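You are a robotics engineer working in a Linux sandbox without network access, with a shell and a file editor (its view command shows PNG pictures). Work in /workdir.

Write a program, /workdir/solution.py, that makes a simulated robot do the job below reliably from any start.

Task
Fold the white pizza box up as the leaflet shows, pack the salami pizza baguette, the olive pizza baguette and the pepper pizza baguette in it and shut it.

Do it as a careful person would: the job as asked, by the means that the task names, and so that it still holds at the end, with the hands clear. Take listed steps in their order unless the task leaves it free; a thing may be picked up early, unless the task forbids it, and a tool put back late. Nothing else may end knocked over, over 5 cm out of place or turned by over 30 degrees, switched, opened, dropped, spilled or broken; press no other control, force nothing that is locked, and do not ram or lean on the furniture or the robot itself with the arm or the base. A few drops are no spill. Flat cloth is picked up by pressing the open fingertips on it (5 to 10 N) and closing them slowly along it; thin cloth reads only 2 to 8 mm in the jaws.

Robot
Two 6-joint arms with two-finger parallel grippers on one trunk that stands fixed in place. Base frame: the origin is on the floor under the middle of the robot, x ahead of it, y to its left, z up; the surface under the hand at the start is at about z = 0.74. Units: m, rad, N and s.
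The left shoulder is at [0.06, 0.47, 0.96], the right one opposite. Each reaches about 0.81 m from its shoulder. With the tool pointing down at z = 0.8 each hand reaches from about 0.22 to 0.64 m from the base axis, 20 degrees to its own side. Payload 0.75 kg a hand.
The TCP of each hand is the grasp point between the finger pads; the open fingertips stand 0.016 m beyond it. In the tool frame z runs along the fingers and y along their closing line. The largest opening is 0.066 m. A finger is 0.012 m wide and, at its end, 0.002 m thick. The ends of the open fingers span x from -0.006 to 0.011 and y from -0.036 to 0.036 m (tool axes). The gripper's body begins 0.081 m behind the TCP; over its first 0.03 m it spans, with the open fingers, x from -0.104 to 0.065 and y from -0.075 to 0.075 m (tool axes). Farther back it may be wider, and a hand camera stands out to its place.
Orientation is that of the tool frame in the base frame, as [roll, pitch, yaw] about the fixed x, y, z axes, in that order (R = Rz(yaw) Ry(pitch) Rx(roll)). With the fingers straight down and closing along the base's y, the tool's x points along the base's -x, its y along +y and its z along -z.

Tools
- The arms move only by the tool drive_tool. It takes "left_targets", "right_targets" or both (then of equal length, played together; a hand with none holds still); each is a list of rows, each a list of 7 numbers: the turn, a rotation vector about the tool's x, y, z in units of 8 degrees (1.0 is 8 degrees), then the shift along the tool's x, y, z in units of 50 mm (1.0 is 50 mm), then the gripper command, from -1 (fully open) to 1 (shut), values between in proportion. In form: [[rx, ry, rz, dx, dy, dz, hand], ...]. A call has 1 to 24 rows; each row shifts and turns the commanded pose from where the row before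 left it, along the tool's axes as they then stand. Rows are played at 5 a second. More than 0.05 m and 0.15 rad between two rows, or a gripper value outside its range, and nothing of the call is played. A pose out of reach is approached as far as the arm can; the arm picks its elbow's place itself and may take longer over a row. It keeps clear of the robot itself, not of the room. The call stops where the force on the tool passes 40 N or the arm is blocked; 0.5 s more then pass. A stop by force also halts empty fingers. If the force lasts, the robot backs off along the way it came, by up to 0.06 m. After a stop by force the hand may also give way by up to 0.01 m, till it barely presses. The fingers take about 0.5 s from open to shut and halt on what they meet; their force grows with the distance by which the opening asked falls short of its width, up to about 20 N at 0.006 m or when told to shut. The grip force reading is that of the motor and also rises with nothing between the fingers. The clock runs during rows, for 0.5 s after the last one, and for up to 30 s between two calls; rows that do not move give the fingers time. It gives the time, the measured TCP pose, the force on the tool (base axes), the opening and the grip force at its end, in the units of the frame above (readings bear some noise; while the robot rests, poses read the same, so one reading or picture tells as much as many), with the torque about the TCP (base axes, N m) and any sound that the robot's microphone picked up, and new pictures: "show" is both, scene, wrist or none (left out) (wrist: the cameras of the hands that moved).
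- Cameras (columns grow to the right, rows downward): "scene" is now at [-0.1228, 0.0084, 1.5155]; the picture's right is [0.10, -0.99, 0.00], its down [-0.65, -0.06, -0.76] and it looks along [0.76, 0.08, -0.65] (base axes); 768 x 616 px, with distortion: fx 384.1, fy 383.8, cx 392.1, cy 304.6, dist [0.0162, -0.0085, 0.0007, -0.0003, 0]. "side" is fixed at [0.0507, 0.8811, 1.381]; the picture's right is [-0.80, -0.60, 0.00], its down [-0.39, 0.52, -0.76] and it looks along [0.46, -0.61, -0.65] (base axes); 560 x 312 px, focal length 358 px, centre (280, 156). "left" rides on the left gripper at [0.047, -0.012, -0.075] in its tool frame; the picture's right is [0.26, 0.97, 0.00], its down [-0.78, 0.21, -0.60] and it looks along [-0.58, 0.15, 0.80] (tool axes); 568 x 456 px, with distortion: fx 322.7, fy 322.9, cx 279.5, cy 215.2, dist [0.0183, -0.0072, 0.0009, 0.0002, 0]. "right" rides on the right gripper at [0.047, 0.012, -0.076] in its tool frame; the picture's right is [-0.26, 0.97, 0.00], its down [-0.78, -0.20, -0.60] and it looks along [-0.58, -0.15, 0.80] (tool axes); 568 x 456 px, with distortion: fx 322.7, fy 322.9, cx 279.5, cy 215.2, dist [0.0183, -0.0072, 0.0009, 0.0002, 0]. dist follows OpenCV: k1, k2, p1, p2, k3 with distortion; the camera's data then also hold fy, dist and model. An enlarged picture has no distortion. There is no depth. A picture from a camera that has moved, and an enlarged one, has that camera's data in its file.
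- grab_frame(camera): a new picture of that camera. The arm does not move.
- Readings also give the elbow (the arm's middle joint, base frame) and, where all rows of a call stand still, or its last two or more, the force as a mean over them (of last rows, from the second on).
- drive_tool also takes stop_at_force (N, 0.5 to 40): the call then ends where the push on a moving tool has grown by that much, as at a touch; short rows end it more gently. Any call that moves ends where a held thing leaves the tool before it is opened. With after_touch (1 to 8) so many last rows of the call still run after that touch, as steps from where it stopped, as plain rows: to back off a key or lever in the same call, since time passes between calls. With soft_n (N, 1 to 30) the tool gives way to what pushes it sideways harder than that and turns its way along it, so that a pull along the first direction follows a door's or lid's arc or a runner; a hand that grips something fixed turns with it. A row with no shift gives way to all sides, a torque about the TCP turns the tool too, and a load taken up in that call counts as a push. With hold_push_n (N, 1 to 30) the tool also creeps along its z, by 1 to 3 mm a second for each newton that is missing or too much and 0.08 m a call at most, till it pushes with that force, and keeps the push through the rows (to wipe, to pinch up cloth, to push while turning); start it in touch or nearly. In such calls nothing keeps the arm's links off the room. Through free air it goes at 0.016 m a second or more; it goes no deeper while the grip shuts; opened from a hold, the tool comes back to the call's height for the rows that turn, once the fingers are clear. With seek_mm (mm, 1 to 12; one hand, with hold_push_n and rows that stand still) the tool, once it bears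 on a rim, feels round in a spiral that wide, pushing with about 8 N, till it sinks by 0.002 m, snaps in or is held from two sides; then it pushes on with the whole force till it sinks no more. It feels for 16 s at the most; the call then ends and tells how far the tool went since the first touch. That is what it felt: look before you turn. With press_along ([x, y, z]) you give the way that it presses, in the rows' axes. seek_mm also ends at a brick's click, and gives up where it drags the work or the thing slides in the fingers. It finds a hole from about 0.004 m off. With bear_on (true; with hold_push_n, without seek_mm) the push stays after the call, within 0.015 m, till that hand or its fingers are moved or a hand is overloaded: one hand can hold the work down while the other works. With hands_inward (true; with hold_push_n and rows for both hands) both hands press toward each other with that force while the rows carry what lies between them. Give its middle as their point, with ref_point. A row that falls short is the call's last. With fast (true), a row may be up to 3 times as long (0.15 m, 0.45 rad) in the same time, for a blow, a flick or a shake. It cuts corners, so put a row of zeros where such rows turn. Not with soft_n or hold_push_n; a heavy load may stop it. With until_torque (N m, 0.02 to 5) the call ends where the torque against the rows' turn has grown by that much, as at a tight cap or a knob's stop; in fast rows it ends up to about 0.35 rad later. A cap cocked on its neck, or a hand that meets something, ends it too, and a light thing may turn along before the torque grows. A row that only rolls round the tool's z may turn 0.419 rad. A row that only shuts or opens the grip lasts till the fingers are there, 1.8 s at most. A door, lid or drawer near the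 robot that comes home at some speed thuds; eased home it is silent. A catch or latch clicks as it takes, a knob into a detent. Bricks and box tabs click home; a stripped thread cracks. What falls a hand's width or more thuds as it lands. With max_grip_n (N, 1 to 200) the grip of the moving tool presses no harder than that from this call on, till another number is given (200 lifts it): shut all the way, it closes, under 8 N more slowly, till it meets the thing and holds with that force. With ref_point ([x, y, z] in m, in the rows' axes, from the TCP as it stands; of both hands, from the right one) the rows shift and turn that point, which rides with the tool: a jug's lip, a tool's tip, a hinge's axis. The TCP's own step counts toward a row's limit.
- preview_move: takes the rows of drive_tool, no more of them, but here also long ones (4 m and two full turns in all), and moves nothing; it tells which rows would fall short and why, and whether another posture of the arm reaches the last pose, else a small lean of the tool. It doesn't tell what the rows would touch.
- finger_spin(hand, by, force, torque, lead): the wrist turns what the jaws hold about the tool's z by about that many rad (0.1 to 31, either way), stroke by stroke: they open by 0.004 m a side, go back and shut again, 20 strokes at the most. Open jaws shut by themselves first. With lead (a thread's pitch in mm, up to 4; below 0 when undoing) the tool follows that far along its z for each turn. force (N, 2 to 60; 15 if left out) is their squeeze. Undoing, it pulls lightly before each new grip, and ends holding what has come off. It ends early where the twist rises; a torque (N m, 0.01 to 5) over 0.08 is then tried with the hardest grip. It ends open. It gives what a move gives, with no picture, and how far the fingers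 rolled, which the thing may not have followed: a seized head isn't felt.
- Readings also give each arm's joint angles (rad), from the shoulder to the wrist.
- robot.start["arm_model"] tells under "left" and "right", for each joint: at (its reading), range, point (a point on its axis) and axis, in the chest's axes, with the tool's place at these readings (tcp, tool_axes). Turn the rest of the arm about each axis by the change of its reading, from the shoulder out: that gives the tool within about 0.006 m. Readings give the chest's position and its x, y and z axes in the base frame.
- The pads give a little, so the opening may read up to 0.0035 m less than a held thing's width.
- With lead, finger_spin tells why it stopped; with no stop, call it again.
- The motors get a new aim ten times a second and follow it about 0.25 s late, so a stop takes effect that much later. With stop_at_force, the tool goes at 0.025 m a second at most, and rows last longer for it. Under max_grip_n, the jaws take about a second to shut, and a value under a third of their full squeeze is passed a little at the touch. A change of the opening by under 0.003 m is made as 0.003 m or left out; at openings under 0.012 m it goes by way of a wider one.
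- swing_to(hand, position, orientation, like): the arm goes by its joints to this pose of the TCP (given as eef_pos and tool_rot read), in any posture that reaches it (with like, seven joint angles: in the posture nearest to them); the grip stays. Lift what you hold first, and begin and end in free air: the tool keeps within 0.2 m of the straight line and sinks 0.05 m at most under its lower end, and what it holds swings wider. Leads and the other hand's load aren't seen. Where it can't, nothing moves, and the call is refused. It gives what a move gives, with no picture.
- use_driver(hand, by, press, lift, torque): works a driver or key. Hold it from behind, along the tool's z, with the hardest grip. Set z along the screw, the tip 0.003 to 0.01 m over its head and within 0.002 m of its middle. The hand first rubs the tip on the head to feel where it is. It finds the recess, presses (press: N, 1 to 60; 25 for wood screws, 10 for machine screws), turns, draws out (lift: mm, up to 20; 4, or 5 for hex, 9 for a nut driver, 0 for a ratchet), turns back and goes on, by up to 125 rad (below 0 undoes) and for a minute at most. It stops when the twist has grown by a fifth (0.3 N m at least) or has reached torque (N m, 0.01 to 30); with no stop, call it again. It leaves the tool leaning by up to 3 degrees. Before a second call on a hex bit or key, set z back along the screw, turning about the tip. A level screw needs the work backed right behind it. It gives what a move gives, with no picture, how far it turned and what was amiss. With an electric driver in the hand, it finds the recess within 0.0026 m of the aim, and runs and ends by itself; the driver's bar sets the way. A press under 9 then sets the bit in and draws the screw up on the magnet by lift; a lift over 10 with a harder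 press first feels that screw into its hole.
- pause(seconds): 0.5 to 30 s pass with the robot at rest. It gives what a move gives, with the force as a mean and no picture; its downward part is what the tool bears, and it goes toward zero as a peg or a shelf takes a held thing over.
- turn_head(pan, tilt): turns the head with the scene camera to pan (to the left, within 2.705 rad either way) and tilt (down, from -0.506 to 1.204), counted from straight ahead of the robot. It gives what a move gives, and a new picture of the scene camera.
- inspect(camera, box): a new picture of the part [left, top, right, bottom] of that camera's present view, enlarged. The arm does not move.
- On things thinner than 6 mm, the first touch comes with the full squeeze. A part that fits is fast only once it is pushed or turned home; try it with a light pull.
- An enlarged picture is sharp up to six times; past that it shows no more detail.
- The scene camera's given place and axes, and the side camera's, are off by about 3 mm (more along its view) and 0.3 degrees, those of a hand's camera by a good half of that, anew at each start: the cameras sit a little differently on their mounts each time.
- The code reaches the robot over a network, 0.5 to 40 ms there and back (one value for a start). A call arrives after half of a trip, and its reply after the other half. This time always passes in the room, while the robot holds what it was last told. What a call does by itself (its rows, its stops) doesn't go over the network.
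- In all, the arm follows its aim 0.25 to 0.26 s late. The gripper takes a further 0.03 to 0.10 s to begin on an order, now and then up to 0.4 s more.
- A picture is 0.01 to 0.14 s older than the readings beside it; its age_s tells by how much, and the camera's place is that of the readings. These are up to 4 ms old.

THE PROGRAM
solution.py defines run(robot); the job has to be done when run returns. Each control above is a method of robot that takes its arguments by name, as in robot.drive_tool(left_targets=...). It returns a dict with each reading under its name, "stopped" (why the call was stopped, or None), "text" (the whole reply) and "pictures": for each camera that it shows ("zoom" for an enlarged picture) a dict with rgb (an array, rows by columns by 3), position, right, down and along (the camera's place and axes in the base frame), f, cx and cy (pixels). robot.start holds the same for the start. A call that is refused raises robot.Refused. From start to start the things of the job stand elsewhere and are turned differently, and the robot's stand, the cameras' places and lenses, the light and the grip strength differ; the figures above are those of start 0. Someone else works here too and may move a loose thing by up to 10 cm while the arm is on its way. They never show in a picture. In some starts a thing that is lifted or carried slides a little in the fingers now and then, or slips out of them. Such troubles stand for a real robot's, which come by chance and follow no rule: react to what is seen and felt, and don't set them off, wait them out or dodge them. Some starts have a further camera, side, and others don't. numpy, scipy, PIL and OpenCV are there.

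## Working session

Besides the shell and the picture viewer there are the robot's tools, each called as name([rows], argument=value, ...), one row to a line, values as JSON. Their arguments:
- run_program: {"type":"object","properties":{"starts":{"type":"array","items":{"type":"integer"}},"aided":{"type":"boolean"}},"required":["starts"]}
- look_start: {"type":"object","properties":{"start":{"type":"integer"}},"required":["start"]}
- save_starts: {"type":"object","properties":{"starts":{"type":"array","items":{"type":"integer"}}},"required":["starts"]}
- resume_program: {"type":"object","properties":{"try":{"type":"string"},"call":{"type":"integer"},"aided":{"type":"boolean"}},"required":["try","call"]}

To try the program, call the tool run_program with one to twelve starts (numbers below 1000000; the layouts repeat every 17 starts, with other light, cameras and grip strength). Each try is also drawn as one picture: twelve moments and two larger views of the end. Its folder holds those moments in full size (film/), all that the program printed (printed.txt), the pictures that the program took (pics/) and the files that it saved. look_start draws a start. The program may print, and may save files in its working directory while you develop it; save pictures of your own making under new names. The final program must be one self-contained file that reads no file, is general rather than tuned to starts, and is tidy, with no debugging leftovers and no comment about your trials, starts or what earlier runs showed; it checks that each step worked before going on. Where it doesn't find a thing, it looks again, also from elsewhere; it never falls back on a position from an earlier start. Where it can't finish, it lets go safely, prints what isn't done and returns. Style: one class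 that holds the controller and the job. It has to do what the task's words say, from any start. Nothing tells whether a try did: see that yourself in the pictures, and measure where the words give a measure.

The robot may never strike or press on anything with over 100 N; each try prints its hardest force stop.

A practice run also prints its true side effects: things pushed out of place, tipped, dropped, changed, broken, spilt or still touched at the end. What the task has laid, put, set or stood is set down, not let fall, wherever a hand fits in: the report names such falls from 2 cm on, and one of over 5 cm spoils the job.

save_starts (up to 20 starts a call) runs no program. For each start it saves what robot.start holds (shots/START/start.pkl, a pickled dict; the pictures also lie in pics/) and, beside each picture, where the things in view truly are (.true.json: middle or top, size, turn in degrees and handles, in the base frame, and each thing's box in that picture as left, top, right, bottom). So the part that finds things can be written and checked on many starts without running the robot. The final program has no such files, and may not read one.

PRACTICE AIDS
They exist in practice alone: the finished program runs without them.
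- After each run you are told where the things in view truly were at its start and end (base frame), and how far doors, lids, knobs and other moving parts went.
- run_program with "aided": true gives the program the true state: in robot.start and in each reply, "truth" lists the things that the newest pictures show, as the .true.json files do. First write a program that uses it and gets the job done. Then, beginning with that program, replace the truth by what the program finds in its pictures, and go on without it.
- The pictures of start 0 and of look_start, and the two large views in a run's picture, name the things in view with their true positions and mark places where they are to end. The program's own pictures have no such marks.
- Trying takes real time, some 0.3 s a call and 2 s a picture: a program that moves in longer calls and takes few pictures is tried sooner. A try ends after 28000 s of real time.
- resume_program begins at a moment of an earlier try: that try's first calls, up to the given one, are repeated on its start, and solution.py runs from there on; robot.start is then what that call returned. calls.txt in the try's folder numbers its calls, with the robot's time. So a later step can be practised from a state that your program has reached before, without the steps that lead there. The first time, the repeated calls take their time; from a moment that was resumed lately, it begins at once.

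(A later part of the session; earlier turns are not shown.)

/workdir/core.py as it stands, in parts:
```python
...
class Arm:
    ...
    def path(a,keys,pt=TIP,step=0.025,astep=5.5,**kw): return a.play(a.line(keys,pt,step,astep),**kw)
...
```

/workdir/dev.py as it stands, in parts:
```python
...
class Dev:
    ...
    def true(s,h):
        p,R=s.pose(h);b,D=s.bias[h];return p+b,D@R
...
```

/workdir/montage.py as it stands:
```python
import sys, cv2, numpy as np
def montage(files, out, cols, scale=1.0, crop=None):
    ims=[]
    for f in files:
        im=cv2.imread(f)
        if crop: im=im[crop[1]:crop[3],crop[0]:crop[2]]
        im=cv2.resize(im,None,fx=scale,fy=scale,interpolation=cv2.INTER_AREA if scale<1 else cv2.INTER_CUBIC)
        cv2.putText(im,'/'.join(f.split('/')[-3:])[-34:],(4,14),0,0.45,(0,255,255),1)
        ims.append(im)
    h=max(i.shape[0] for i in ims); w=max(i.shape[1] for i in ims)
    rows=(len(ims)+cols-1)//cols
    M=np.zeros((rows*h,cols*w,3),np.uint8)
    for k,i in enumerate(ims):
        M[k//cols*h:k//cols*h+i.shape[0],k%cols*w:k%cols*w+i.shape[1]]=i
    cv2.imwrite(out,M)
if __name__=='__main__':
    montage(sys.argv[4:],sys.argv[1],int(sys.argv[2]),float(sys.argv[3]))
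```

```bash
cd /workdir; cat boxm.py cal1.py dry.py ortho.py kin.py last.sh lay.py body.py; grep -E '^(around|gripped|above|down|off|way|salami|olive|pepper)|text' runs/060_start2/log.txt | cut -c1-230 | tail -50; nproc; free -g
```

```text
import numpy as np, cv2
from scipy.spatial.transform import Rotation as Rot
T=0.003
def mirror(half): return half+[(-x,y) for x,y in half[::-1]]
def flipx(p): return [(-x,y) for x,y in p[::-1]]
SIDE=[(.1065,-.1045),(.156,-.1045),(.156,.1045),(.1065,.1045)]
FEAR=[(.110,-.164),(.1445,-.164),(.1545,-.1445),(.1545,-.1033),(.110,-.1033)]
BEAR=[(.110,.1033),(.1545,.1033),(.1545,.140),(.1445,.1595),(.110,.1595)]
WING=[(.1015,.1625),(.110,.164),(.121,.172),(.131,.184),(.1433,.206),(.1433,.3365),(.1015,.352)]
# name: parent, pivot, axis, outline (counter-clockwise seen from the inside face)
PANELS={
 'bottom':(None,None,None,mirror([(.1065,-.1065),(.1065,.1065)])),
 'right side':('bottom',(.1065,0),(0,-1),SIDE),
 'left side':('bottom',(-.1065,0),(0,1),flipx(SIDE)),
 'right front ear':('right side',(0,-.1033),(-1,0),FEAR),
 'left front ear':('left side',(0,-.1033),(-1,0),flipx(FEAR)),
 'right back ear':('right side',(0,.1033),(1,0),BEAR),
 'left back ear':('left side',(0,.1033),(1,0),flipx(BEAR)),
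 'front wall':('bottom',(0,-.1065),(-1,0),mirror([(.108,-.1567),(.108,-.1065)])),
 'wall top':('front wall',(0,-.1557),(-1,0),mirror([(.1035,-.1626),(.1035,-.1557)])),
 'inner wall':('wall top',(0,-.1626),(-1,0),mirror([(.043,-.2105),(.045,-.2135),(.077,-.2135),(.079,-.2105),(.101,-.2105),(.1035,-.1626)])),
 'back wall':('bottom',(0,.1065),(1,0),mirror([(.107,.1065),(.107,.1559)])),
 'lid':('back wall',(0,.1559),(1,0),mirror([(.103,.1559),(.103,.359)])),
 'right lid wing':('lid',(.1015,0),(0,-1),WING),
 'left lid wing':('lid',(-.1015,0),(0,1),flipx(WING)),
 'lid flap':('lid',(0,.3575),(1,0),mirror([(.0965,.3575),(.086,.3995)])),
}
SLOTS=[[(.0415,-.1025),(.078,-.1025),(.078,-.0985),(.0415,-.0985)]];SLOTS.append(flipx(SLOTS[0]))
def panel_frames(ang):
    F={}
    for n,(par,piv,ax,_) in PANELS.items():
        if par is None: F[n]=(np.eye(3),np.array([0,0,T/2]));continue
        R0,t0=F[par];R=Rot.from_rotvec(np.r_[ax,0]*np.radians(ang.get(n,0))).as_matrix();p=np.r_[piv,0]
        F[n]=(R0@R,t0+R0@(p-R@p))
    return F
def flat_outline(step=0.004):
    pts=[];nrm=[]
    polys=[np.array(v[3]) for v in PANELS.values()]
    def inside(p): return any(cv2.pointPolygonTest((q*1e4).astype('f4'),tuple((p*1e4).astype(float)),False)>=0 for q in polys)
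    for poly,hole in [(q,0) for q in polys]+[(np.array(s)[::-1],1) for s in SLOTS]:
        for a,b in zip(poly,np.roll(poly,-1,0)):
            L=np.linalg.norm(b-a);t=(b-a)/L;n=np.array([t[1],-t[0]]);k=max(1,int(L/step))
            if L<0.005: continue
            for s in (np.arange(k)+.5)/k:
                p=a+(b-a)*s
                if hole or not inside(p+n*0.001): pts.append(np.r_[p,T]);nrm.append(np.r_[n,0])
    return np.array(pts),np.array(nrm)
def cam_pose(pic): return np.array(pic['position'],float),np.array([pic['right'],pic['down'],pic['along']],float).T
def project(pic,P,pose=None):
    c,R=pose if pose is not None else cam_pose(pic)
    d=(np.asarray(P)-c)@R;z=np.maximum(d[...,2],1e-3);x,y=d[...,0]/z,d[...,1]/z
    if pic.get('dist') is not None:
        k1,k2,p1,p2,k3=pic['dist'];r=np.minimum(x*x+y*y,2.0);g=1+k1*r+k2*r*r+k3*r**3
        x,y=x*g+2*p1*x*y+p2*(r+2*x*x),y*g+p1*(r+2*y*y)+2*p2*x*y
    return np.stack([pic['cx']+pic['f']*x,pic['cy']+pic.get('fy',pic['f'])*y],-1)
def true_box(T_):
    c=np.array(T_['white pizza box']['centre']);A=[];B=[]
    P={'left side':(-.1065,0),'right side':(.1065,0),'front wall':(0,-.1065),'back wall':(0,.1065)}
    A=[(0,0)];B=[c[:2]]
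    for n,p in P.items():
        if 'white pizza box '+n in T_: A.append(p);B.append(T_['white pizza box '+n]['pivot'][:2])
    A=np.array(A);B=np.array(B);a=A-A.mean(0);b=B-B.mean(0)
    yaw=np.arctan2((a[:,0]*b[:,1]-a[:,1]*b[:,0]).sum(),(a*b).sum()) if len(A)>2 else np.radians(T_['white pizza box']['yaw'])
    R=Rot.from_euler('z',yaw).as_matrix()
    return np.r_[B.mean(0)-R[:2,:2]@A.mean(0),0.74],R
import pickle,sys,kin
from boxm import *
from scipy.ndimage import map_coordinates
np.set_printoptions(precision=1,suppress=True,linewidth=170)
PTS,NRM=flat_outline()
def fit(pic,P,N,dbg=None):
    rgb=pic['rgb'].astype('f4');b=cv2.GaussianBlur(rgb[...,2],(0,0),0.7);r=cv2.GaussianBlur(rgb[...,0],(0,0),0.7)
    dark=cv2.morphologyEx((rgb.max(2)<60).astype('u1'),cv2.MORPH_OPEN,np.ones((7,7)));dark=cv2.dilate(dark,np.ones((5,5)))
    c0,R0=cam_pose(pic);H,W=b.shape
    card=(b>0.75*r)&(b>90)
    wood=(b<0.68*r)&(r>70)
    def pose(x): return c0+x[:3],Rot.from_rotvec(x[3:]).as_matrix()@R0
    best=None
    # coarse rotation search
    sc=cv2.GaussianBlur(card.astype('f4'),(0,0),2);sw=cv2.GaussianBlur(wood.astype('f4'),(0,0),2)
    rng=np.random.default_rng(0)
    def score(x):
        a=project(pic,P-N*0.004,pose(x));o=project(pic,P+N*0.004,pose(x))
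        return (map_coordinates(sc,a.T[::-1],order=1)*map_coordinates(sw,o.T[::-1],order=1)).sum()
    cand=[np.r_[0,0,0,rng.normal(0,0.04,3)] for _ in range(400)];cand.sort(key=score,reverse=True)
    res=[]
    for x in cand[:4]:
      for rad in [20,14,10,7,5,4,3,3,3]:
        u=project(pic,P,pose(x));n=project(pic,P+N*1e-4,pose(x))-u;t=project(pic,P+np.cross(N,[0,0,1])*1e-4,pose(x))-u
        t/=np.linalg.norm(t,axis=1)[:,None]+1e-12;m=np.c_[t[:,1],-t[:,0]];m*=np.sign((m*n).sum(1))[:,None]
        s=np.arange(-rad-1,rad+1.01,0.5);S=u[:,None]+m[:,None]*s[None,:,None]
        v=map_coordinates(b,S.transpose(2,0,1)[::-1],order=1);ok=(map_coordinates(dark,S.transpose(2,0,1)[::-1],order=0,cval=1)==0)
        g=(v[:,:-2]-v[:,2:])*ok[:,1:-1]*ok[:,:-2]*ok[:,2:];g=g/(v[:,:-2]+20)
        k=np.clip(g.argmax(1),1,g.shape[1]-2);i=np.arange(len(k));den=g[i,k-1]-2*g[i,k]+g[i,k+1]
        off=s[k+1]+0.25*np.clip((g[i,k-1]-g[i,k+1])/np.minimum(den,-1e-9),-1,1)
        good=(g[i,k]>0.1)&ok[:,len(s)//2]&((P-c0)@R0[:,2]>0.03)
        tg=u+m*off[:,None]
        for it in range(3):
            f=lambda y:((project(pic,P[good],pose(y))-tg[good])*m[good]).sum(1)
            e=f(x);J=np.array([(f(x+d*1e-5)-e)/1e-5 for d in np.eye(6)]).T
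            w=1/(1+(e/max(0.5,rad/5))**2);Pr=np.diag([1/0.01**2]*3+[1/0.06**2]*3)*4
            A=J.T@(J*w[:,None])+Pr;x=x-np.linalg.solve(A,J.T@(w*e)+Pr@x)
      res.append(((np.abs(e)<1).sum(),x,e,A,good,tg))
    nin,x,e,A,good,tg=max(res,key=lambda r:r[0])
    if dbg is not None:
        im=pic['rgb'][...,::-1].copy()
        for p in project(pic,P,pose(x)):
            if np.abs(p).max()<2000: cv2.circle(im,tuple(np.round(p).astype(int)),1,(255,0,0),-1)
        dbg.append(im)
    return pose(x),nin,len(e),np.median(np.abs(e)),np.sqrt(np.diag(np.linalg.inv(A)))
if __name__=='__main__':
    T_,log=pickle.load(open(sys.argv[1],'rb'));c,Rb=true_box(T_);dbg=[];out=[]
    for r in log:
        h='left' if 'left' in r['pictures'] else 'right'
        pic=r['pictures'][h];(c1,R1),nin,n,e,sd=fit(pic,PTS@Rb.T+c,NRM@Rb.T,dbg)
        c0,R0=cam_pose(pic);D=R1@R0.T;p=np.array(r[h+'_eef_pos']);pt=c1+D@(p-c0);Rt=Rot.from_euler('xyz',r[h+'_tool_rot']).as_matrix()
        q=np.delete(r[h+'_joint angles'],2);w=Rot.from_matrix(D).as_rotvec()
        dq=np.linalg.solve(kin.jac(h,q),np.r_[pt-p,w])
        print(nin,n,'%.2f'%e,'sd',sd[:3]*1000,'dp',(pt-p)*1000,'w',np.degrees(w),'tool dp',Rt.T@(pt-p)*1000,'w',np.degrees(Rt.T@w),'dq',np.degrees(dq))
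        out.append((h,q,p,Rt,pt-p,w,sd,r[h+'_contact_force']))
    pickle.dump(out,open(sys.argv[1].replace('.pkl','_fit.pkl'),'wb'))
    cv2.imwrite('m1.png',cv2.resize(np.vstack([np.hstack(dbg[i:i+4]) for i in range(0,16,4)]),None,fx=.7,fy=.7,interpolation=cv2.INTER_AREA))
"""dry run of solution.py on a perfect robot (truth frozen): python3 dry.py [state pickle | start number]"""
import sys,pickle,os,numpy as np,kin,importlib,glob
from scipy.spatial.transform import Rotation as Rot
import body,traceback
worst={}
class Fake:
    class Refused(Exception): pass
    def __init__(s,arg):
        if arg.isdigit():
            s.start=pickle.load(open('/workdir/shots/%s/start.pkl'%arg,'rb'));import json
            s.start['truth']=[t for f in glob.glob('/workdir/shots/%s/pics/*.true.json'%arg) for t in (lambda j:j if isinstance(j,list) else j['things'])(json.load(open(f)))]
            s.p={h:(np.array(s.start[h+'_eef_pos']),Rot.from_euler('xyz',s.start[h+'_tool_rot']).as_matrix()) for h in('left','right')};s.w={'left':.066,'right':.066};s.t=0;s.truth=s.start['truth']
        else:
            d,l,r,done=pickle.load(open(arg,'rb'));t,a,b=map(float,arg.split('state_')[1][:-4].split('_'))
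            s.p={'left':l['sent'],'right':r['sent']};s.w={'left':l['w'],'right':r['w']};s.t=t;s.truth=list(d['T'].values());s.start=s.reply();s.start['left_eef_pos'][0]=a;s.start['right_eef_pos'][1]=b
    def reply(s):
        r={'time_s':s.t,'text':'','stopped':None,'truth':s.truth,'pictures':{}}
        for h,(p,R) in s.p.items():
            q=kin.ik(h,p,R);q=np.zeros(6) if q is None else q
            r.update({h+'_eef_pos':list(p),h+'_tool_rot':list(Rot.from_matrix(R).as_euler('xyz')),h+'_grip_width':max(s.w[h],0.002),h+'_gripper_force':20,h+'_contact_force':[0,0,0],h+'_torque':[0,0,0],h+'_joint angles':list(np.insert(q,2,0))})
        return r
    def drive_tool(s,left_targets=None,right_targets=None,**k):
        for i in range(len(left_targets or right_targets)):
          for h,rows in(('left',left_targets),('right',right_targets)):
            for r in (rows or [])[i:i+1]:
                p,R=s.p[h];s.p[h]=(p+R@np.array(r[3:6])*.05,R@Rot.from_rotvec(np.radians(8)*np.array(r[:3])).as_matrix());s.w[h]=(1-r[6])*.033
          s.check()
        s.t+=.5+.2*len(left_targets or right_targets);return s.reply()
    def check(s):
        C={h:body.cloud(h,*s.p[h],s.w[h]) for h in s.p};B=np.vstack([C[h][0] for h in C]);A=np.vstack([np.vstack(c) for c in C.values()])
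        v={'hands':body.gap(C['left'],C['right']),'table':np.where(B[:,0]>0.27,B[:,2]-.74,1).min(),'platform':np.hypot(np.maximum(A[:,0]-.16,0),np.maximum(A[:,2]-.833,0)).min()}
        t=[t for t in s.truth if t['name']=='baking tray']
        if t: d=np.abs(A[:,:2]-t[0]['centre'][:2]);v['tray']=np.where((d[:,0]<.13)&(d[:,1]<.105),A[:,2]-np.where((d[:,0]<.115)&(d[:,1]<.085),.766,.753),1).min()
        st=[f.name for f in traceback.extract_stack() if f.filename.endswith('solution.py')][1:3]
        for k,x in v.items():
            if x<0.025: worst[(*st,k)]=min(worst.get((*st,k),1),x)
    def __getattr__(s,n): return lambda **k:s.reply()
import core
core.lagmodel=lambda q,way:np.zeros(6);core.Arm.calib=lambda *a,**k:None;core.Core.zoom=lambda *a,**k:None;core.Core.grab=lambda *a,**k:None
_box=core.Core.box
core.Core.box=lambda s:_box(s) if not s.B[1,0] else None
lo,hi={},{}
_solve=core.Arm.solve
def solve(a,p,R,check=True):
    q=_solve(a,p,R,check)
    if check: lo[a.h]=np.minimum(lo.get(a.h,q),q);hi[a.h]=np.maximum(hi.get(a.h,q),q)
    return q
core.Arm.solve=solve
arg=sys.argv[1]
if not arg.isdigit() and not arg.endswith('.pkl'):
    run,t=arg.split(':');arg=glob.glob('/workdir/runs/%s*/state_%s*.pkl'%(run,t))[0]
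FAKE=dict(x.split('=') for x in sys.argv[2:])
_ang=core.Core.ang
core.Core.ang=lambda s,n:float(FAKE[core.SHORT[n]]) if core.SHORT[n] in FAKE else _ang(s,n)
os.makedirs('/tmp/dry',exist_ok=True);os.chdir('/tmp/dry')
import solution
solution.run(Fake(arg))
L=open('log.txt').read()
if 'Traceback' in L: print(L[L.index('Traceback'):])
print([l.split()[1] for l in L.split('\n') if l.startswith('==')])
for h in lo: print(h,np.degrees(lo[h]).round(),np.degrees(hi[h]).round())
print(*['%s %.0f;'%('/'.join(k),v*1000) for k,v in worst.items()])
import pickle,sys,json,numpy as np,cv2
from boxm import *
def ortho(pic,z=0.74,x0=0.1,x1=0.95,y0=-0.75,y1=1.0,res=0.0025):
    xs=np.arange(x1,x0,-res);ys=np.arange(y1,y0,-res)
    P=np.stack([*np.meshgrid(xs,ys,indexing='ij'),np.full((len(xs),len(ys)),z)],-1)
    uv=project(pic,P).astype('f4')
    return cv2.remap(pic['rgb'],uv[...,0],uv[...,1],cv2.INTER_LINEAR)
if __name__=='__main__':
    ims=[]
    for i in map(int,sys.argv[1:]):
        s=pickle.load(open(f'shots/{i}/start.pkl','rb'));im=ortho(s['pictures']['scene']).copy()
        for x in (0.2,0.3,0.4,0.8):
            r=int((0.95-x)/0.0025);im[r,::6]=(0,255,255)
        cv2.putText(im,str(i),(5,20),0,0.7,(255,255,0),2);ims.append(im)
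    if len(ims)%2: ims.append(ims[0]*0)
    cv2.imwrite('m2.png',np.vstack([np.hstack(ims[i:i+2]) for i in range(0,len(ims),2)])[...,::-1])
import numpy as np
from scipy.spatial.transform import Rotation as Rot
def rot(axis,a):
    c,s=np.cos(a),np.sin(a)
    return {0:np.array([[1,0,0],[0,c,-s],[0,s,c]]),1:np.array([[c,0,s],[0,1,0],[-s,0,c]]),2:np.array([[c,-s,0],[s,c,0],[0,0,1]])}[axis]
L1,A1,L2,L3=0.30585,0.1958,0.300,0.1997
SH={'left':np.array([0.06,0.47,0.96]),'right':np.array([0.06,-0.47,0.96])}
SG={'left':-1,'right':1}
T0=np.array([[0,0,1],[0,1,0],[-1,0,0.]])  # tool axes in the hand link: z forward, x down
def frames(h,q):
    s=SG[h]; q=[q[0],q[1],q[3],q[4],q[5],q[6]] if len(q)==7 else q
    R0=rot(2,s*q[0]);R1=R0@rot(1,q[1]+A1-np.pi/2);e=SH[h]+R1[:,0]*L1
    R2=R0@rot(1,q[1]+q[2]-np.pi/2);w=e+R2[:,0]*L2
    R3=R2@rot(0,s*q[3]);R4=R3@rot(1,q[4]);R5=R4@rot(0,s*q[5])
    p=w+R5[:,0]*L3
    axes=[np.array([0,0,s*1.]),R0[:,1],R0[:,1],s*R2[:,0],R3[:,1],s*R4[:,0]]
    pts=[SH[h],SH[h],e,w,w,w]
    return p,R5@T0,np.array(axes),np.array(pts)
def fk(h,q): return frames(h,q)[:2]
def jac(h,q):
    p,R,a,o=frames(h,q); return np.vstack([np.cross(a,p-o).T,a.T])
def ik(h,p,R,flip=False):
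    s=SG[h];w=np.array(p)-L3*R[:,2]-SH[h];r=np.hypot(w[0],w[1]);d=np.linalg.norm(w)
    if d>L1+L2: return None
    hd=np.arctan2(w[1],w[0]);el=np.arctan2(w[2],r)
    up=el+np.arccos((L1*L1+d*d-L2*L2)/(2*L1*d));fo=el-np.arccos((L2*L2+d*d-L1*L1)/(2*L2*d))
    q1=np.pi/2-up-A1;q2=-fo+np.pi/2-q1
    M=(rot(2,hd)@rot(1,-fo)).T@R@T0.T
    b=np.arccos(np.clip(M[0,0],-1,1));a=np.arctan2(M[1,0],-M[2,0]);c=np.arctan2(M[0,1],M[0,2])
    if flip: b=-b;a=(a+2*np.pi)%(2*np.pi)-np.pi;c=(c+2*np.pi)%(2*np.pi)-np.pi
    return np.array([s*hd,q1,q2,s*a,b,s*c])
if __name__=='__main__':
    for h,q,p,r in [('left',[0.478, 0.215, 0.0, 1.522, 0.0, 1.417, 0.476],[0.429, 0.2788, 0.9911],[3.135, -0.01, 3.141]),('right',[0.874, 1.148, 0.0, 0.461, 0.517, 1.475, 0.852],[0.3761, 0.0612, 0.8438],[2.751, -0.348, -3.086]),('left',[-0.49, -0.108, 0.0, 1.735, 0.014, 1.518, -0.49],[0.3488, 0.6209, 1.048],[-3.126, 0.004, -3.139])]:
        P,R=fk(h,q);Q=Rot.from_euler('xyz',r).as_matrix();print(P-p,Rot.from_matrix(R@Q.T).as_rotvec(),ik(h,p,Q))
#!/bin/bash
# usage: last.sh [cols] [scale] [first pic] [count]
R=$(ls -d runs/*/ | sort -t/ -k2 -n | tail -1); echo $R
python3 - $R <<'PY'
import sys,re
R=sys.argv[1];calls=[(float(l.split()[1]),l.split()[0]) for l in open(R+'calls.txt') if l[0].isdigit()]
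for l in open(R+'log.txt'):
    m=re.match(r'== .* at ([\d.]+)',l)
    if m: l=l.rstrip()+' call '+str([c for t,c in calls if abs(t-float(m[1]))<0.06])+'\n'
    print(re.sub(r' +',' ',l),end='')
PY
P=$(ls $R/pics/*.png | grep -v /000_ | grep -v scene | tail -n +${3:-1} | head -${4:-12})
[ -n "$P" ] && python3 montage.py m1.png ${1:-4} ${2:-0.6} $P
from core import *
# box x,y,yaw; tray x,y
LAY=[(.511,.233,8,.552,-.10),(.499,.318,11,.431,-.033),(.461,.281,-3,.456,-.097),(.459,.186,-13,.515,-.174),(.505,.224,-8,.496,-.108),(.474,.236,-10,.546,-.12),(.462,.227,19,.494,-.113),(.522,.278,-16,.507,-.059),(.473,.233,12,.484,-.128),(.447,.224,11,.454,-.112),(.466,.331,-5,.477,-.018),(.463,.219,-2,.493,-.123),(.452,.034,-3,.518,-.308),(.509,.272,13,.493,-.071),(.447,.131,-8,.521,-.216),(.498,.267,-2,.544,-.071),(.447,.169,-2,.543,-.168)]
Q0=Rz(-90)@DOWN;Q1=Rz(90)@DOWN
import numpy as np,kin
from scipy.spatial import cKDTree
def cub(x,y,z,st=0.009):
    g=[np.linspace(a,b,int(np.ceil((b-a)/st))+1) for a,b in(x,y,z)];P=np.stack(np.meshgrid(*g),-1).reshape(-1,3)
    return P[np.any([np.isclose(P[:,i],g[i][0])|np.isclose(P[:,i],g[i][-1]) for i in range(3)],0)]
def hand(h):
    s=1 if h=='right' else -1
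    return np.vstack([cub((-.035,.035),(-.075,.075),(-.111,-.081)),cub((-.104,-.06),(-.022,.022),(-.125,-.085)),cub((-.07,-.03),(-.015,.015),(-.15,-.115)),
      cub((.035,.065),(s*.012-.013,s*.012+.013),(-.095,-.068)),cub((-.032,.032),(-.03,.03),(-.22,-.111))])
HAND={h:hand(h) for h in('left','right')}
def fingers(w):
    return np.array([(x*(0.006+0.012*t)+.002,sg*(w/2+o*(0.002+0.034*t)),0.016-0.097*t) for t in np.linspace(0,1,12) for x in(-1,1) for sg in(-1,1) for o in(0,.5,1)])
def cloud(h,p,R,w):
    q=kin.ik(h,p,R);out=[HAND[h]@R.T+p,fingers(w)@R.T+p]
    if q is not None:
        o=kin.frames(h,q)[3];ring=np.array([[1,0,0],[-1,0,0],[0,1,0],[0,-1,0],[0,0,1],[0,0,-1]])*0.03
        out.append(np.vstack([o[2]+(o[3]-o[2])*t+ring for t in np.linspace(0,1,20)]))
    return out
def gap(a,b): return cKDTree(np.vstack(a)).query(np.vstack(b))[0].min()
way right 27 0.01
around | t 749 y- [ 107.8 -264.3   17.3] y+ [  42.9 -254.5   11. ] w 65.9 gf 0.1 e [2.8 0.3 5.1] F [-9.9 -5.2  5. ] | box 0 -0 1 y5 t0 RS 89 LF 90 FW 89 WT 89 IW 90 LID 18 LW 84 FL 85
gripped | t 752 y- [  99.9 -262.    15.3] y+ [  50.9 -254.7   10.5] w 49.8 gf 5.2 e [2.9 1.4 3.9] F [-8.5 -4.3  4.5] | box 0 -0 1 y5 t0 RS 89 LF 90 FW 89 WT 89 IW 90 LID 18 LW 84 FL 85
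above | t 759 y- [-23.1 -19.2  34.1] y+ [-72.2 -11.9  30. ] w 49.8 gf 5.5 e [-1.1 -0.7 -4.9] F [13.9 19.6 -5.5] | box 0 -0 1 y5 t0 LS 89 RS 89 LF 90 LB 89 RB 89 FW 89 WT 89 IW 90 BW 35 FL 85
down | t 761 y- [-20.  -18.   13.4] y+ [-69.  -10.1   9. ] w 49.8 gf 5.2 e [2.  0.8 4.2] F [ -8.6 -11.7   5.1] | box -1 -0 1 y5 t0 LS 89 RS 89 LF 90 LB 89 RB 89 FW 89 WT 89 IW 90 BW 35 FL 85
off | t 764 y- [-16.2 -20.7  93.1] y+ [-73.3 -11.9  88. ] w 58.0 gf 0.1 e [ 1.8 -1.4 -1.4] F [-0.3  1.  -4.5] | box -5 -2 1 y4 t0 LS 89 RS 89 LF 90 LB 89 RB 89 FW 89 WT 89 IW 90 BW 35 LW 84 FL 85
way left 0 0
around | t 777 y- [-82.2  -0.9   3.9] y+ [-19.   -9.7   3.6] w 63.8 gf 0.0 e [-2.3  0.9 -2.3] F [-0.  -1.7  6.3] | box -5 -2 1 y4 t0 LS 89 RS 89 LF 90 LB 89 RB 89 FW 89 WT 89 IW 90 BW 35 LW 84
gripped | t 781 y- [-72.   -1.4   3.3] y+ [-24.6  -8.2   3.4] w 47.9 gf 5.6 e [ 0.1  1.4 -2.7] F [-1.7  2.5  5.8] | box -7 -2 1 y4 t0 LS 89 RS 89 LF 90 LB 89 RB 89 FW 89 WT 89 IW 90 BW 35 LW 84
above | t 786 y- [30.8  7.9 36.9] y+ [78.5  8.  36.6] w 47.7 gf 4.7 e [-0.4 -0.1 -0.3] F [-12.3   9.2   0.1] | box -8 -1 1 y4 t0 LS 89 RS 89 LF 90 LB 89 RB 89 FW 89 WT 89 IW 90 BW 35 LID 17 RW 85
down | t 787 y- [30.7  7.3  4.1] y+ [78.4  7.4  4.1] w 47.7 gf 5.4 e [-0.5 -0.7  0.1] F [ 2.6 -2.9  2.3] | box -4 -2 1 y5 t0 LS 89 RS 89 LF 90 LB 89 RB 89 FW 89 WT 89 IW 90 BW 35 LID 17 RW 85
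off | t 791 y- [26.4  6.9 88.8] y+ [82.3  7.  88.6] w 55.9 gf 0.0 e [-0.6 -1.1 -0.3] F [-2.4  1.3 -4.5] | box 0 -2 1 y5 t0 LS 89 RS 89 LF 90 LB 89 RB 89 FW 89 WT 89 IW 90 BW 35 LID 17 RW 85
salami [56.8  8.1  8. ] [ -0. 100.   0.]
way right 27 0.01
around | t 803 y- [  29.4 -246.4   17.1] y+ [ -33.3 -234.9   10.8] w 64.0 gf 0.1 e [ 4.  -0.4  4.9] F [-2.9 -2.3  5.5] | box -0 0 1 y5 t0 LS 89 RS 89 LF 90 FW 89 WT 89 IW 90 LID 17 LW 84 FL 85
gripped | t 806 y- [  20.4 -243.4   14.7] y+ [ -24.2 -235.3   10.1] w 45.6 gf 3.2 e [4.1 1.  3.4] F [-3.9 -3.7  3.9] | box -0 0 1 y5 t0 LS 89 RS 89 LF 90 FW 89 WT 89 IW 90 LID 17 LW 84 FL 85
above | t 813 y- [-25.6 -19.8  32.6] y+ [-67.7 -13.5  28.9] w 42.8 gf 3.3 e [-0.1 -1.8 -6.2] F [13.7 18.5 -5.1] | box -0 0 1 y5 t0 LS 89 RS 89 LF 90 LB 89 RB 89 FW 89 WT 89 IW 90 BW 35 FL 85
down | t 815 y- [-23.5 -14.9  18. ] y+ [-64.9  -8.7  14.1] w 42.1 gf 4.8 e [2.3 3.1 9.1] F [-10.  -13.3   7.8] | box -0 0 1 y5 t0 LS 89 RS 89 LF 90 LB 89 RB 89 FW 89 WT 89 IW 90 BW 35 FL 85
off | t 818 y- [-21.3 -20.6  93.3] y+ [-70.5 -13.   88.9] w 50.0 gf 0.0 e [ 0.6 -1.9 -0.9] F [ 1.1  1.1 -6. ] | box -1 -1 1 y5 t0 LS 89 RS 89 LF 90 LB 89 RB 89 FW 89 WT 89 IW 90 BW 35 LW 84 FL 85
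way left 0 0
around | t 830 y- [-80.8   3.2   3.5] y+ [-16.1   0.8   3.3] w 64.8 gf 0.0 e [-1.1  2.8 -2.6] F [ 0.9 -1.5  4.4] | box -1 -1 1 y5 t0 LS 89 RS 89 LF 90 LB 89 RB 89 FW 89 WT 89 IW 90 BW 35 LID 17 LW 84
gripped | t 837 y- [-74.4   3.3   3.4] y+ [-19.3   1.2   3.6] w 55.2 gf 2.7 e [ 0.5  3.1 -2.5] F [ 1.8 -3.   6.9] | box -2 -1 1 y5 t0 LS 89 RS 89 LF 90 LB 89 RB 89 FW 89 WT 89 IW 90 BW 35 LID 17 LW 84
above | t 842 y- [-0.4  7.7 37.8] y+ [ 0.2  7.7 37.8] w 0.6 gf 0.2 e [-0.1 -0.3  0.8] F [-9.6  8.8  1.6] | box -2 0 1 y5 t0 LS 89 RS 89 LF 90 LB 89 RB 89 FW 89 WT 89 IW 90 BW 35 LID 17 RW 85
down | t 844 y- [-0.2  8.1  4.3] y+ [0.4 8.1 4.3] w 0.6 gf 0.1 e [0.1 0.1 0.3] F [ 1.1 -1.5  3.7] | box -2 0 1 y5 t0 LS 89 RS 89 LF 90 LB 89 RB 89 FW 89 WT 89 IW 90 BW 35 LID 17
off | t 847 y- [-4.2  9.2 90.6] y+ [ 5.   9.2 90.6] w 9.2 gf 0.0 e [0.4 1.2 1.6] F [-1.   1.7 -5.3] | box -2 0 1 y5 t0 LS 89 RS 89 LF 90 LB 89 RB 89 FW 89 WT 89 IW 90 BW 35 LID 17 RW 85
olive [-46.4  -0.9   8. ] [ 3.5 99.9  0. ]
way right 27 0.01
around | t 859 y- [ -47.1 -229.7   16.7] y+ [-111.2 -215.8   10.4] w 65.9 gf 0.0 e [ 2.9 -0.1  4.6] F [-5.7 -5.2 11.1] | box -0 0 1 y5 t0 LS 89 RS 89 LF 90 FW 89 WT 89 IW 90 LID 17 LW 84 FL 85
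gripped | t 862 y- [ -56.6 -226.    14.5] y+ [-102.2 -216.3   10. ] w 46.8 gf 2.8 e [2.6 1.4 3.3] F [-2.5 -0.3  6.4] | box -0 0 1 y5 t0 LS 89 RS 89 LF 90 FW 89 WT 89 IW 90 LID 17 LW 84 FL 85
above | t 868 y- [-33.5  -1.5  39.4] y+ [-75.7  -1.7  35.8] w 42.3 gf 4.4 e [-0.6  0.4  0.6] F [-6.3 -8.1 -2.1] | box -0 0 1 y5 t0 LS 89 RS 89 LF 90 LB 89 RB 89 FW 89 WT 89 IW 90 BW 35 LW 84 FL 85
down | t 869 y- [-29.6   2.9  18.8] y+ [-71.5   3.   14.5] w 42.1 gf 4.0 e [3.4 4.9 9.6] F [-3.2 -3.1 13.3] | box -0 0 1 y5 t0 LS 89 RS 89 LF 90 LB 89 RB 89 FW 89 WT 89 IW 90 BW 35 LW 84 FL 85
off | t 873 y- [-30.8  -4.3  78.1] y+ [-80.7  -4.4  74.3] w 50.0 gf 0.1 e [ -1.8  -2.3 -15.8] F [ 3.8  3.5 -5.1] | box -1 -1 1 y5 t0 LS 89 RS 89 LF 90 LB 89 RB 89 FW 89 WT 89 IW 90 BW 35 LW 84 FL 85
pepper [-57.7   7.1   8. ] [-7.  99.8  0. ]
off | t 904 y- [ -95.9 -151.4   97.9] y+ [-119.8 -151.5   98.2] w 23.9 gf 0.0 e [-1.4 -1.4 -3.9] F [ 7.4  6.7 -5.4] | box -3 3 1 y6 t0 LF 90 LB 89 RB 89 FW 89 WT 89 IW 90 BW 88 LID 38 LW 84 RW 85 FL 85
2
               total        used        free      shared  buff/cache   available
Mem:               3           0           3           0           0           3
Swap:              0           0           0
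```

```bash
cd /workdir; python3 ortho.py 12 14 16 3 1 10; python3 - <<'E'
import json,glob
for i in range(17):
    T={}
    for f in glob.glob(f'shots/{i}/pics/*.true.json'):
        j=json.load(open(f)); j=j if isinstance(j,list) else j['things']
        for t in j: T[t['name']]=t
    import os
    print(i,[os.path.basename(f)[4:-4] for f in glob.glob(f'shots/{i}/pics/*.png')],[n for n in T if not n.startswith('white pizza box ')])
E
```

```text
0 ['scene', 'left', 'right', 'side'] ['white pizza box', 'salami pizza baguette', 'olive pizza baguette', 'pepper pizza baguette', 'baking tray']
1 ['scene', 'left', 'right', 'side'] ['white pizza box', 'salami pizza baguette', 'olive pizza baguette', 'pepper pizza baguette', 'baking tray', 'blue t-shirt', 'white tub']
2 ['scene', 'left', 'right', 'side'] ['white pizza box', 'salami pizza baguette', 'olive pizza baguette', 'pepper pizza baguette', 'baking tray']
3 ['scene', 'left', 'right', 'side'] ['white pizza box', 'salami pizza baguette', 'olive pizza baguette', 'pepper pizza baguette', 'baking tray']
4 ['scene', 'left', 'right', 'side'] ['white pizza box', 'salami pizza baguette', 'olive pizza baguette', 'pepper pizza baguette', 'baking tray', 'blue t-shirt', 'white tub']
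5 ['scene', 'left', 'right', 'side'] ['white pizza box', 'salami pizza baguette', 'olive pizza baguette', 'pepper pizza baguette', 'baking tray', 'blue t-shirt', 'white tub']
6 ['scene', 'left', 'right', 'side'] ['white pizza box', 'salami pizza baguette', 'olive pizza baguette', 'pepper pizza baguette', 'baking tray']
7 ['scene', 'left', 'right', 'side'] ['white pizza box', 'salami pizza baguette', 'olive pizza baguette', 'pepper pizza baguette', 'baking tray', 'blue t-shirt', 'white tub']
8 ['scene', 'left', 'right', 'side'] ['white pizza box', 'salami pizza baguette', 'olive pizza baguette', 'pepper pizza baguette', 'baking tray']
9 ['scene', 'left', 'right', 'side'] ['white pizza box', 'salami pizza baguette', 'olive pizza baguette', 'pepper pizza baguette', 'baking tray']
10 ['scene', 'left', 'right', 'side'] ['white pizza box', 'salami pizza baguette', 'olive pizza baguette', 'pepper pizza baguette', 'baking tray']
11 ['scene', 'left', 'right', 'side'] ['white pizza box', 'salami pizza baguette', 'olive pizza baguette', 'pepper pizza baguette', 'baking tray']
12 ['scene', 'left', 'right', 'side'] ['white pizza box', 'salami pizza baguette', 'olive pizza baguette', 'pepper pizza baguette', 'baking tray']
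13 ['scene', 'left', 'right', 'side'] ['white pizza box', 'salami pizza baguette', 'olive pizza baguette', 'pepper pizza baguette', 'baking tray']
14 ['scene', 'left', 'right', 'side'] ['white pizza box', 'salami pizza baguette', 'olive pizza baguette', 'pepper pizza baguette', 'baking tray', 'blue t-shirt', 'white tub']
15 ['scene', 'left', 'right', 'side'] ['white pizza box', 'salami pizza baguette', 'olive pizza baguette', 'pepper pizza baguette', 'baking tray', 'blue t-shirt']
16 ['scene', 'left', 'right', 'side'] ['white pizza box', 'salami pizza baguette', 'olive pizza baguette', 'pepper pizza baguette', 'blue t-shirt']
```

View /workdir/m2.png

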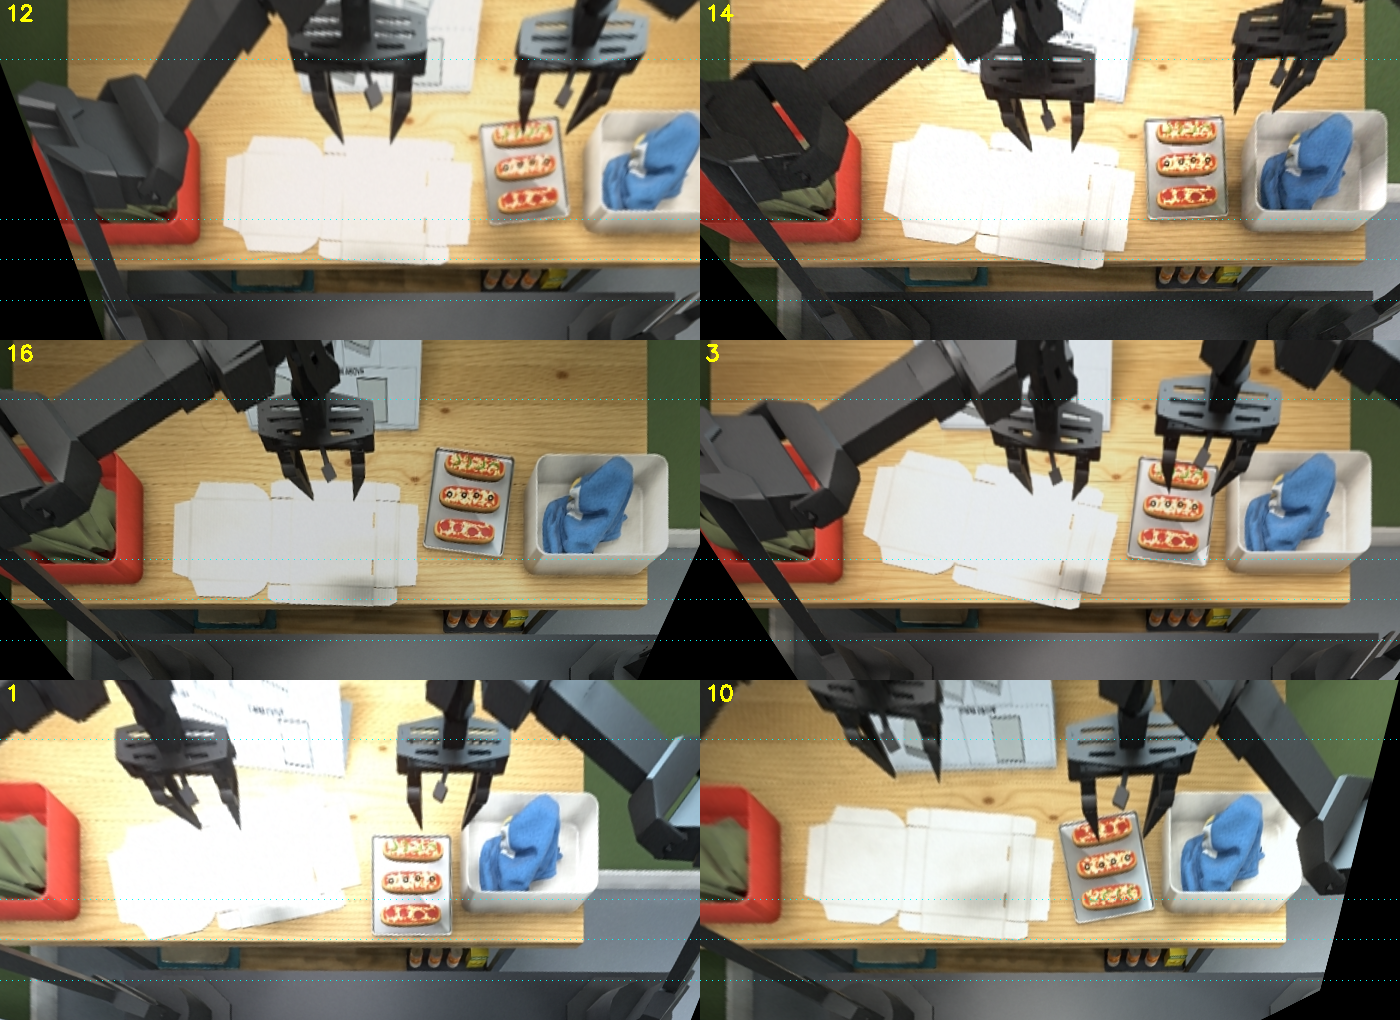

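```bash
cd /workdir; ls runs/*/*.pkl | grep -v -E 'state_|rec.pkl' | head; f=$(ls runs/*/*.pkl | grep -v -E 'state_|rec.pkl|_fit' | head -1); ls runs/060_start2/pics | head -30; cat runs/060_start2/pics/*zoom.json | head -40; du -sh runs; df -h . | tail -1
```

```text
runs/004_start2/cal.pkl
runs/004_start2/cal_fit.pkl
runs/005_start2/id.pkl
runs/014_start2/id.pkl
291_zoom.json
291_zoom.png
309_zoom.json
309_zoom.png
334_zoom.json
334_zoom.png
407_zoom.json
407_zoom.png
421_zoom.json
421_zoom.png
434_zoom.json
434_zoom.png
436_zoom.json
436_zoom.png
439_zoom.json
439_zoom.png
442_zoom.json
442_zoom.png
448_zoom.json
448_zoom.png
{"position": [-0.1396, 0.033, 1.5], "right": [0.436, -0.9, 0.0002], "down": [-0.7048, -0.3416, -0.6217], "along": [0.5596, 0.2709, -0.7832], "f": 910.7, "cx": 422.2, "cy": 431.4, "age_s": 0.138}{"position": [-0.1394, 0.0328, 1.5], "right": [0.436, -0.9, 0.0001], "down": [-0.7049, -0.3415, -0.6217], "along": [0.5595, 0.271, -0.7832], "f": 910.7, "cx": 417.0, "cy": 433.9, "age_s": 0.138}{"position": [-0.1393, 0.0329, 1.5], "right": [0.436, -0.9, 0.0001], "down": [-0.7049, -0.3416, -0.6216], "along": [0.5595, 0.2709, -0.7833], "f": 910.4, "cx": 414.5, "cy": 398.2, "age_s": 0.118}{"position": [-0.139, 0.0329, 1.5001], "right": [0.436, -0.9, 0.0], "down": [-0.7051, -0.3416, -0.6215], "along": [0.5593, 0.2709, -0.7834], "f": 910.7, "cx": 226.3, "cy": 296.1, "age_s": 0.135}{"position": [-0.1391, 0.0328, 1.5], "right": [0.436, -0.9, 0.0], "down": [-0.705, -0.3415, -0.6215], "along": [0.5594, 0.271, -0.7834], "f": 1050.4, "cx": 248.9, "cy": 347.3, "age_s": 0.13}{"position": [-0.139, 0.0329, 1.5001], "right": [0.436, -0.9, 0.0], "down": [-0.7051, -0.3416, -0.6215], "along": [0.5593, 0.271, -0.7834], "f": 1516.0, "cx": 35.6, "cy": 284.1, "age_s": 0.135}{"position":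 [-0.139, 0.0329, 1.5001], "right": [0.436, -0.9, 0.0], "down": [-0.705, -0.3416, -0.6215], "along": [0.5593, 0.2709, -0.7834], "f": 1516.0, "cx": 35.6, "cy": 284.1, "age_s": 0.119}{"position": [-0.139, 0.0329, 1.5001], "right": [0.436, -0.9, 0.0], "down": [-0.7051, -0.3416, -0.6215], "along": [0.5593, 0.2709, -0.7834], "f": 1516.0, "cx": 35.6, "cy": 284.1, "age_s": 0.114}{"position": [-0.139, 0.0329, 1.5001], "right": [0.436, -0.9, 0.0], "down": [-0.7051, -0.3416, -0.6215], "along": [0.5593, 0.2709, -0.7834], "f": 1516.0, "cx": 35.6, "cy": 284.1, "age_s": 0.126}{"position": [-0.139, 0.0329, 1.5001], "right": [0.436, -0.9, 0.0], "down": [-0.7051, -0.3416, -0.6215], "along": [0.5593, 0.2709, -0.7834], "f": 1516.0, "cx": 35.6, "cy": 284.1, "age_s": 0.136}391M	runs
/dev/vda        252G  1.9G   80G   3% /
```

```bash
cd /workdir; python3 cal1.py runs/004_start2/cal.pkl | cut -c1-220; python3 montage.py m2.png 3 0.6 $(ls runs/052_start2/pics/*zoom.png | head -3) $(ls runs/048_start2/pics/*zoom.png | head -2) runs/060_start2/pics/407_zoom.png; python3 -c "
from PIL import Image;print(Image.open('runs/060_start2/pics/407_zoom.png').size)"
```

```text
128 132 0.13 sd [1.1 0.8 0.2] dp [-2.  -1.5  2.9] w [-0.4 -0.7 -1.1] tool dp [-1.3 -2.1 -2.9] w [-0.9 -0.1  0.9] dq [ 0.1 -1.2  1.2  0.2 -0.9 -0.9]
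337 354 0.19 sd [0.5 0.4 0.6] dp [ 1.  -0.5  0.5] w [ 0.5 -1.2 -1.8] tool dp [-0.9  0.7 -0.5] w [-0.8  0.8  1.9] dq [ 0.4 -0.5  0.4 -0.5 -0.9 -1.4]
261 266 0.18 sd [0.5 0.6 0.7] dp [-0.9  1.3  1.7] w [-0.6 -0.3 -2. ] tool dp [ 1.2  1.2 -1.5] w [ 0.4 -0.6  1.9] dq [-0.  -0.9  1.  -0.  -0.9 -1.9]
388 414 0.21 sd [0.4 0.2 0.5] dp [-2.  -2.   2.3] w [-0.2  0.  -2.2] tool dp [ 2.3 -0.7 -2.8] w [0.5 0.1 2.1] dq [ 0.3 -0.4  0.2  0.1 -0.2 -1.9]
311 317 0.16 sd [0.2 0.4 0.5] dp [0.1 0.4 1.4] w [ 0.2 -1.  -1.2] tool dp [-0.   0.  -1.5] w [-0.3 -0.7  1.5] dq [ 0.1 -0.7  0.2 -0.3 -0.3 -1.1]
283 297 0.27 sd [0.3 0.4 0.5] dp [-1.7 -0.6  1.6] w [-0.6  0.2 -1.5] tool dp [ 1.7 -0.3 -1.8] w [ 0.6 -0.4  1.5] dq [ 0.2 -0.7  0.9  0.1 -0.9 -1.3]
149 150 0.18 sd [0.5 0.8 0.5] dp [-0.4 -3.8  2. ] w [ 0.6 -1.1 -1.9] tool dp [ 2.3 -3.6 -0.5] w [-0.6 -0.7  2.1] dq [ 1.2 -0.5 -0.1 -1.  -0.4 -0.2]
318 328 0.21 sd [0.2 0.4 0.5] dp [-1.  -1.9  1.7] w [-0.4 -0.3 -0.7] tool dp [-1.  -1.7 -1.9] w [-0.1 -0.6  0.7] dq [ 0.3 -0.7  0.3  0.4 -0.2 -0.7]
192 193 0.19 sd [1.  0.6 0.3] dp [-1.6 -0.6  1.1] w [-0.2 -0.8 -2.3] tool dp [ 1.8  0.1 -1. ] w [ 0.4 -0.9  2.3] dq [ 0.3 -0.9  1.1 -0.3 -1.1 -1.9]
271 279 0.21 sd [0.3 0.4 0.3] dp [-1.  -1.2  2.3] w [-0.3 -0.7 -0.7] tool dp [-1.9 -0.8 -1.8] w [-0.6  0.2  0.8] dq [ 0.1 -1.   1.4  0.  -1.  -0.7]
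231 239 0.21 sd [0.3 0.2 0.3] dp [ 1.  -1.4  2.6] w [-0.2 -0.3 -2. ] tool dp [-1.5  0.5 -2.7] w [-0.4 -0.3  2. ] dq [ 0.1 -0.4 -0.   0.2 -0.  -2. ]
201 217 0.14 sd [0.5 0.7 0.5] dp [-2.9  1.7  1.4] w [-0.5 -1.2 -1.4] tool dp [ 2.6 -2.6 -0.3] w [-1.2 -0.4  1.5] dq [-0.  -2.4  4.1 -0.3 -2.8 -1.6]
261 261 0.15 sd [0.6 0.5 0.5] dp [ 3.7 -1.4  0.6] w [-0.6 -0.2 -1.3] tool dp [-1.6  3.4 -1.2] w [-0.3 -0.5  1.3] dq [-0.2  0.3 -0.6  0.2 -0.2 -1.5]
196 203 0.20 sd [0.3 0.5 0.3] dp [-3.8 -0.5  3.2] w [-0.9 -0.9 -1.5] tool dp [ 0.1 -4.8 -1.4] w [-1.2 -0.3  1.5] dq [ 0.2 -2.9  4.7 -0.  -3.  -1.3]
310 321 0.25 sd [0.4 0.3 0.3] dp [ 0.4 -2.9  0.3] w [ 0.  -0.4 -1.2] tool dp [-2.1  2.  -0. ] w [-0.   0.4  1.2] dq [ 0.4 -0.3  0.4 -0.2 -0.5 -0.8]
315 330 0.24 sd [0.2 0.4 0.4] dp [1.8 0.2 0.5] w [-0.2 -0.6 -2. ] tool dp [-1.5  1.  -0.6] w [-0.2 -0.7  2. ] dq [-0.2 -0.2  0.1  0.2 -0.5 -2.3]
(768, 614)
```

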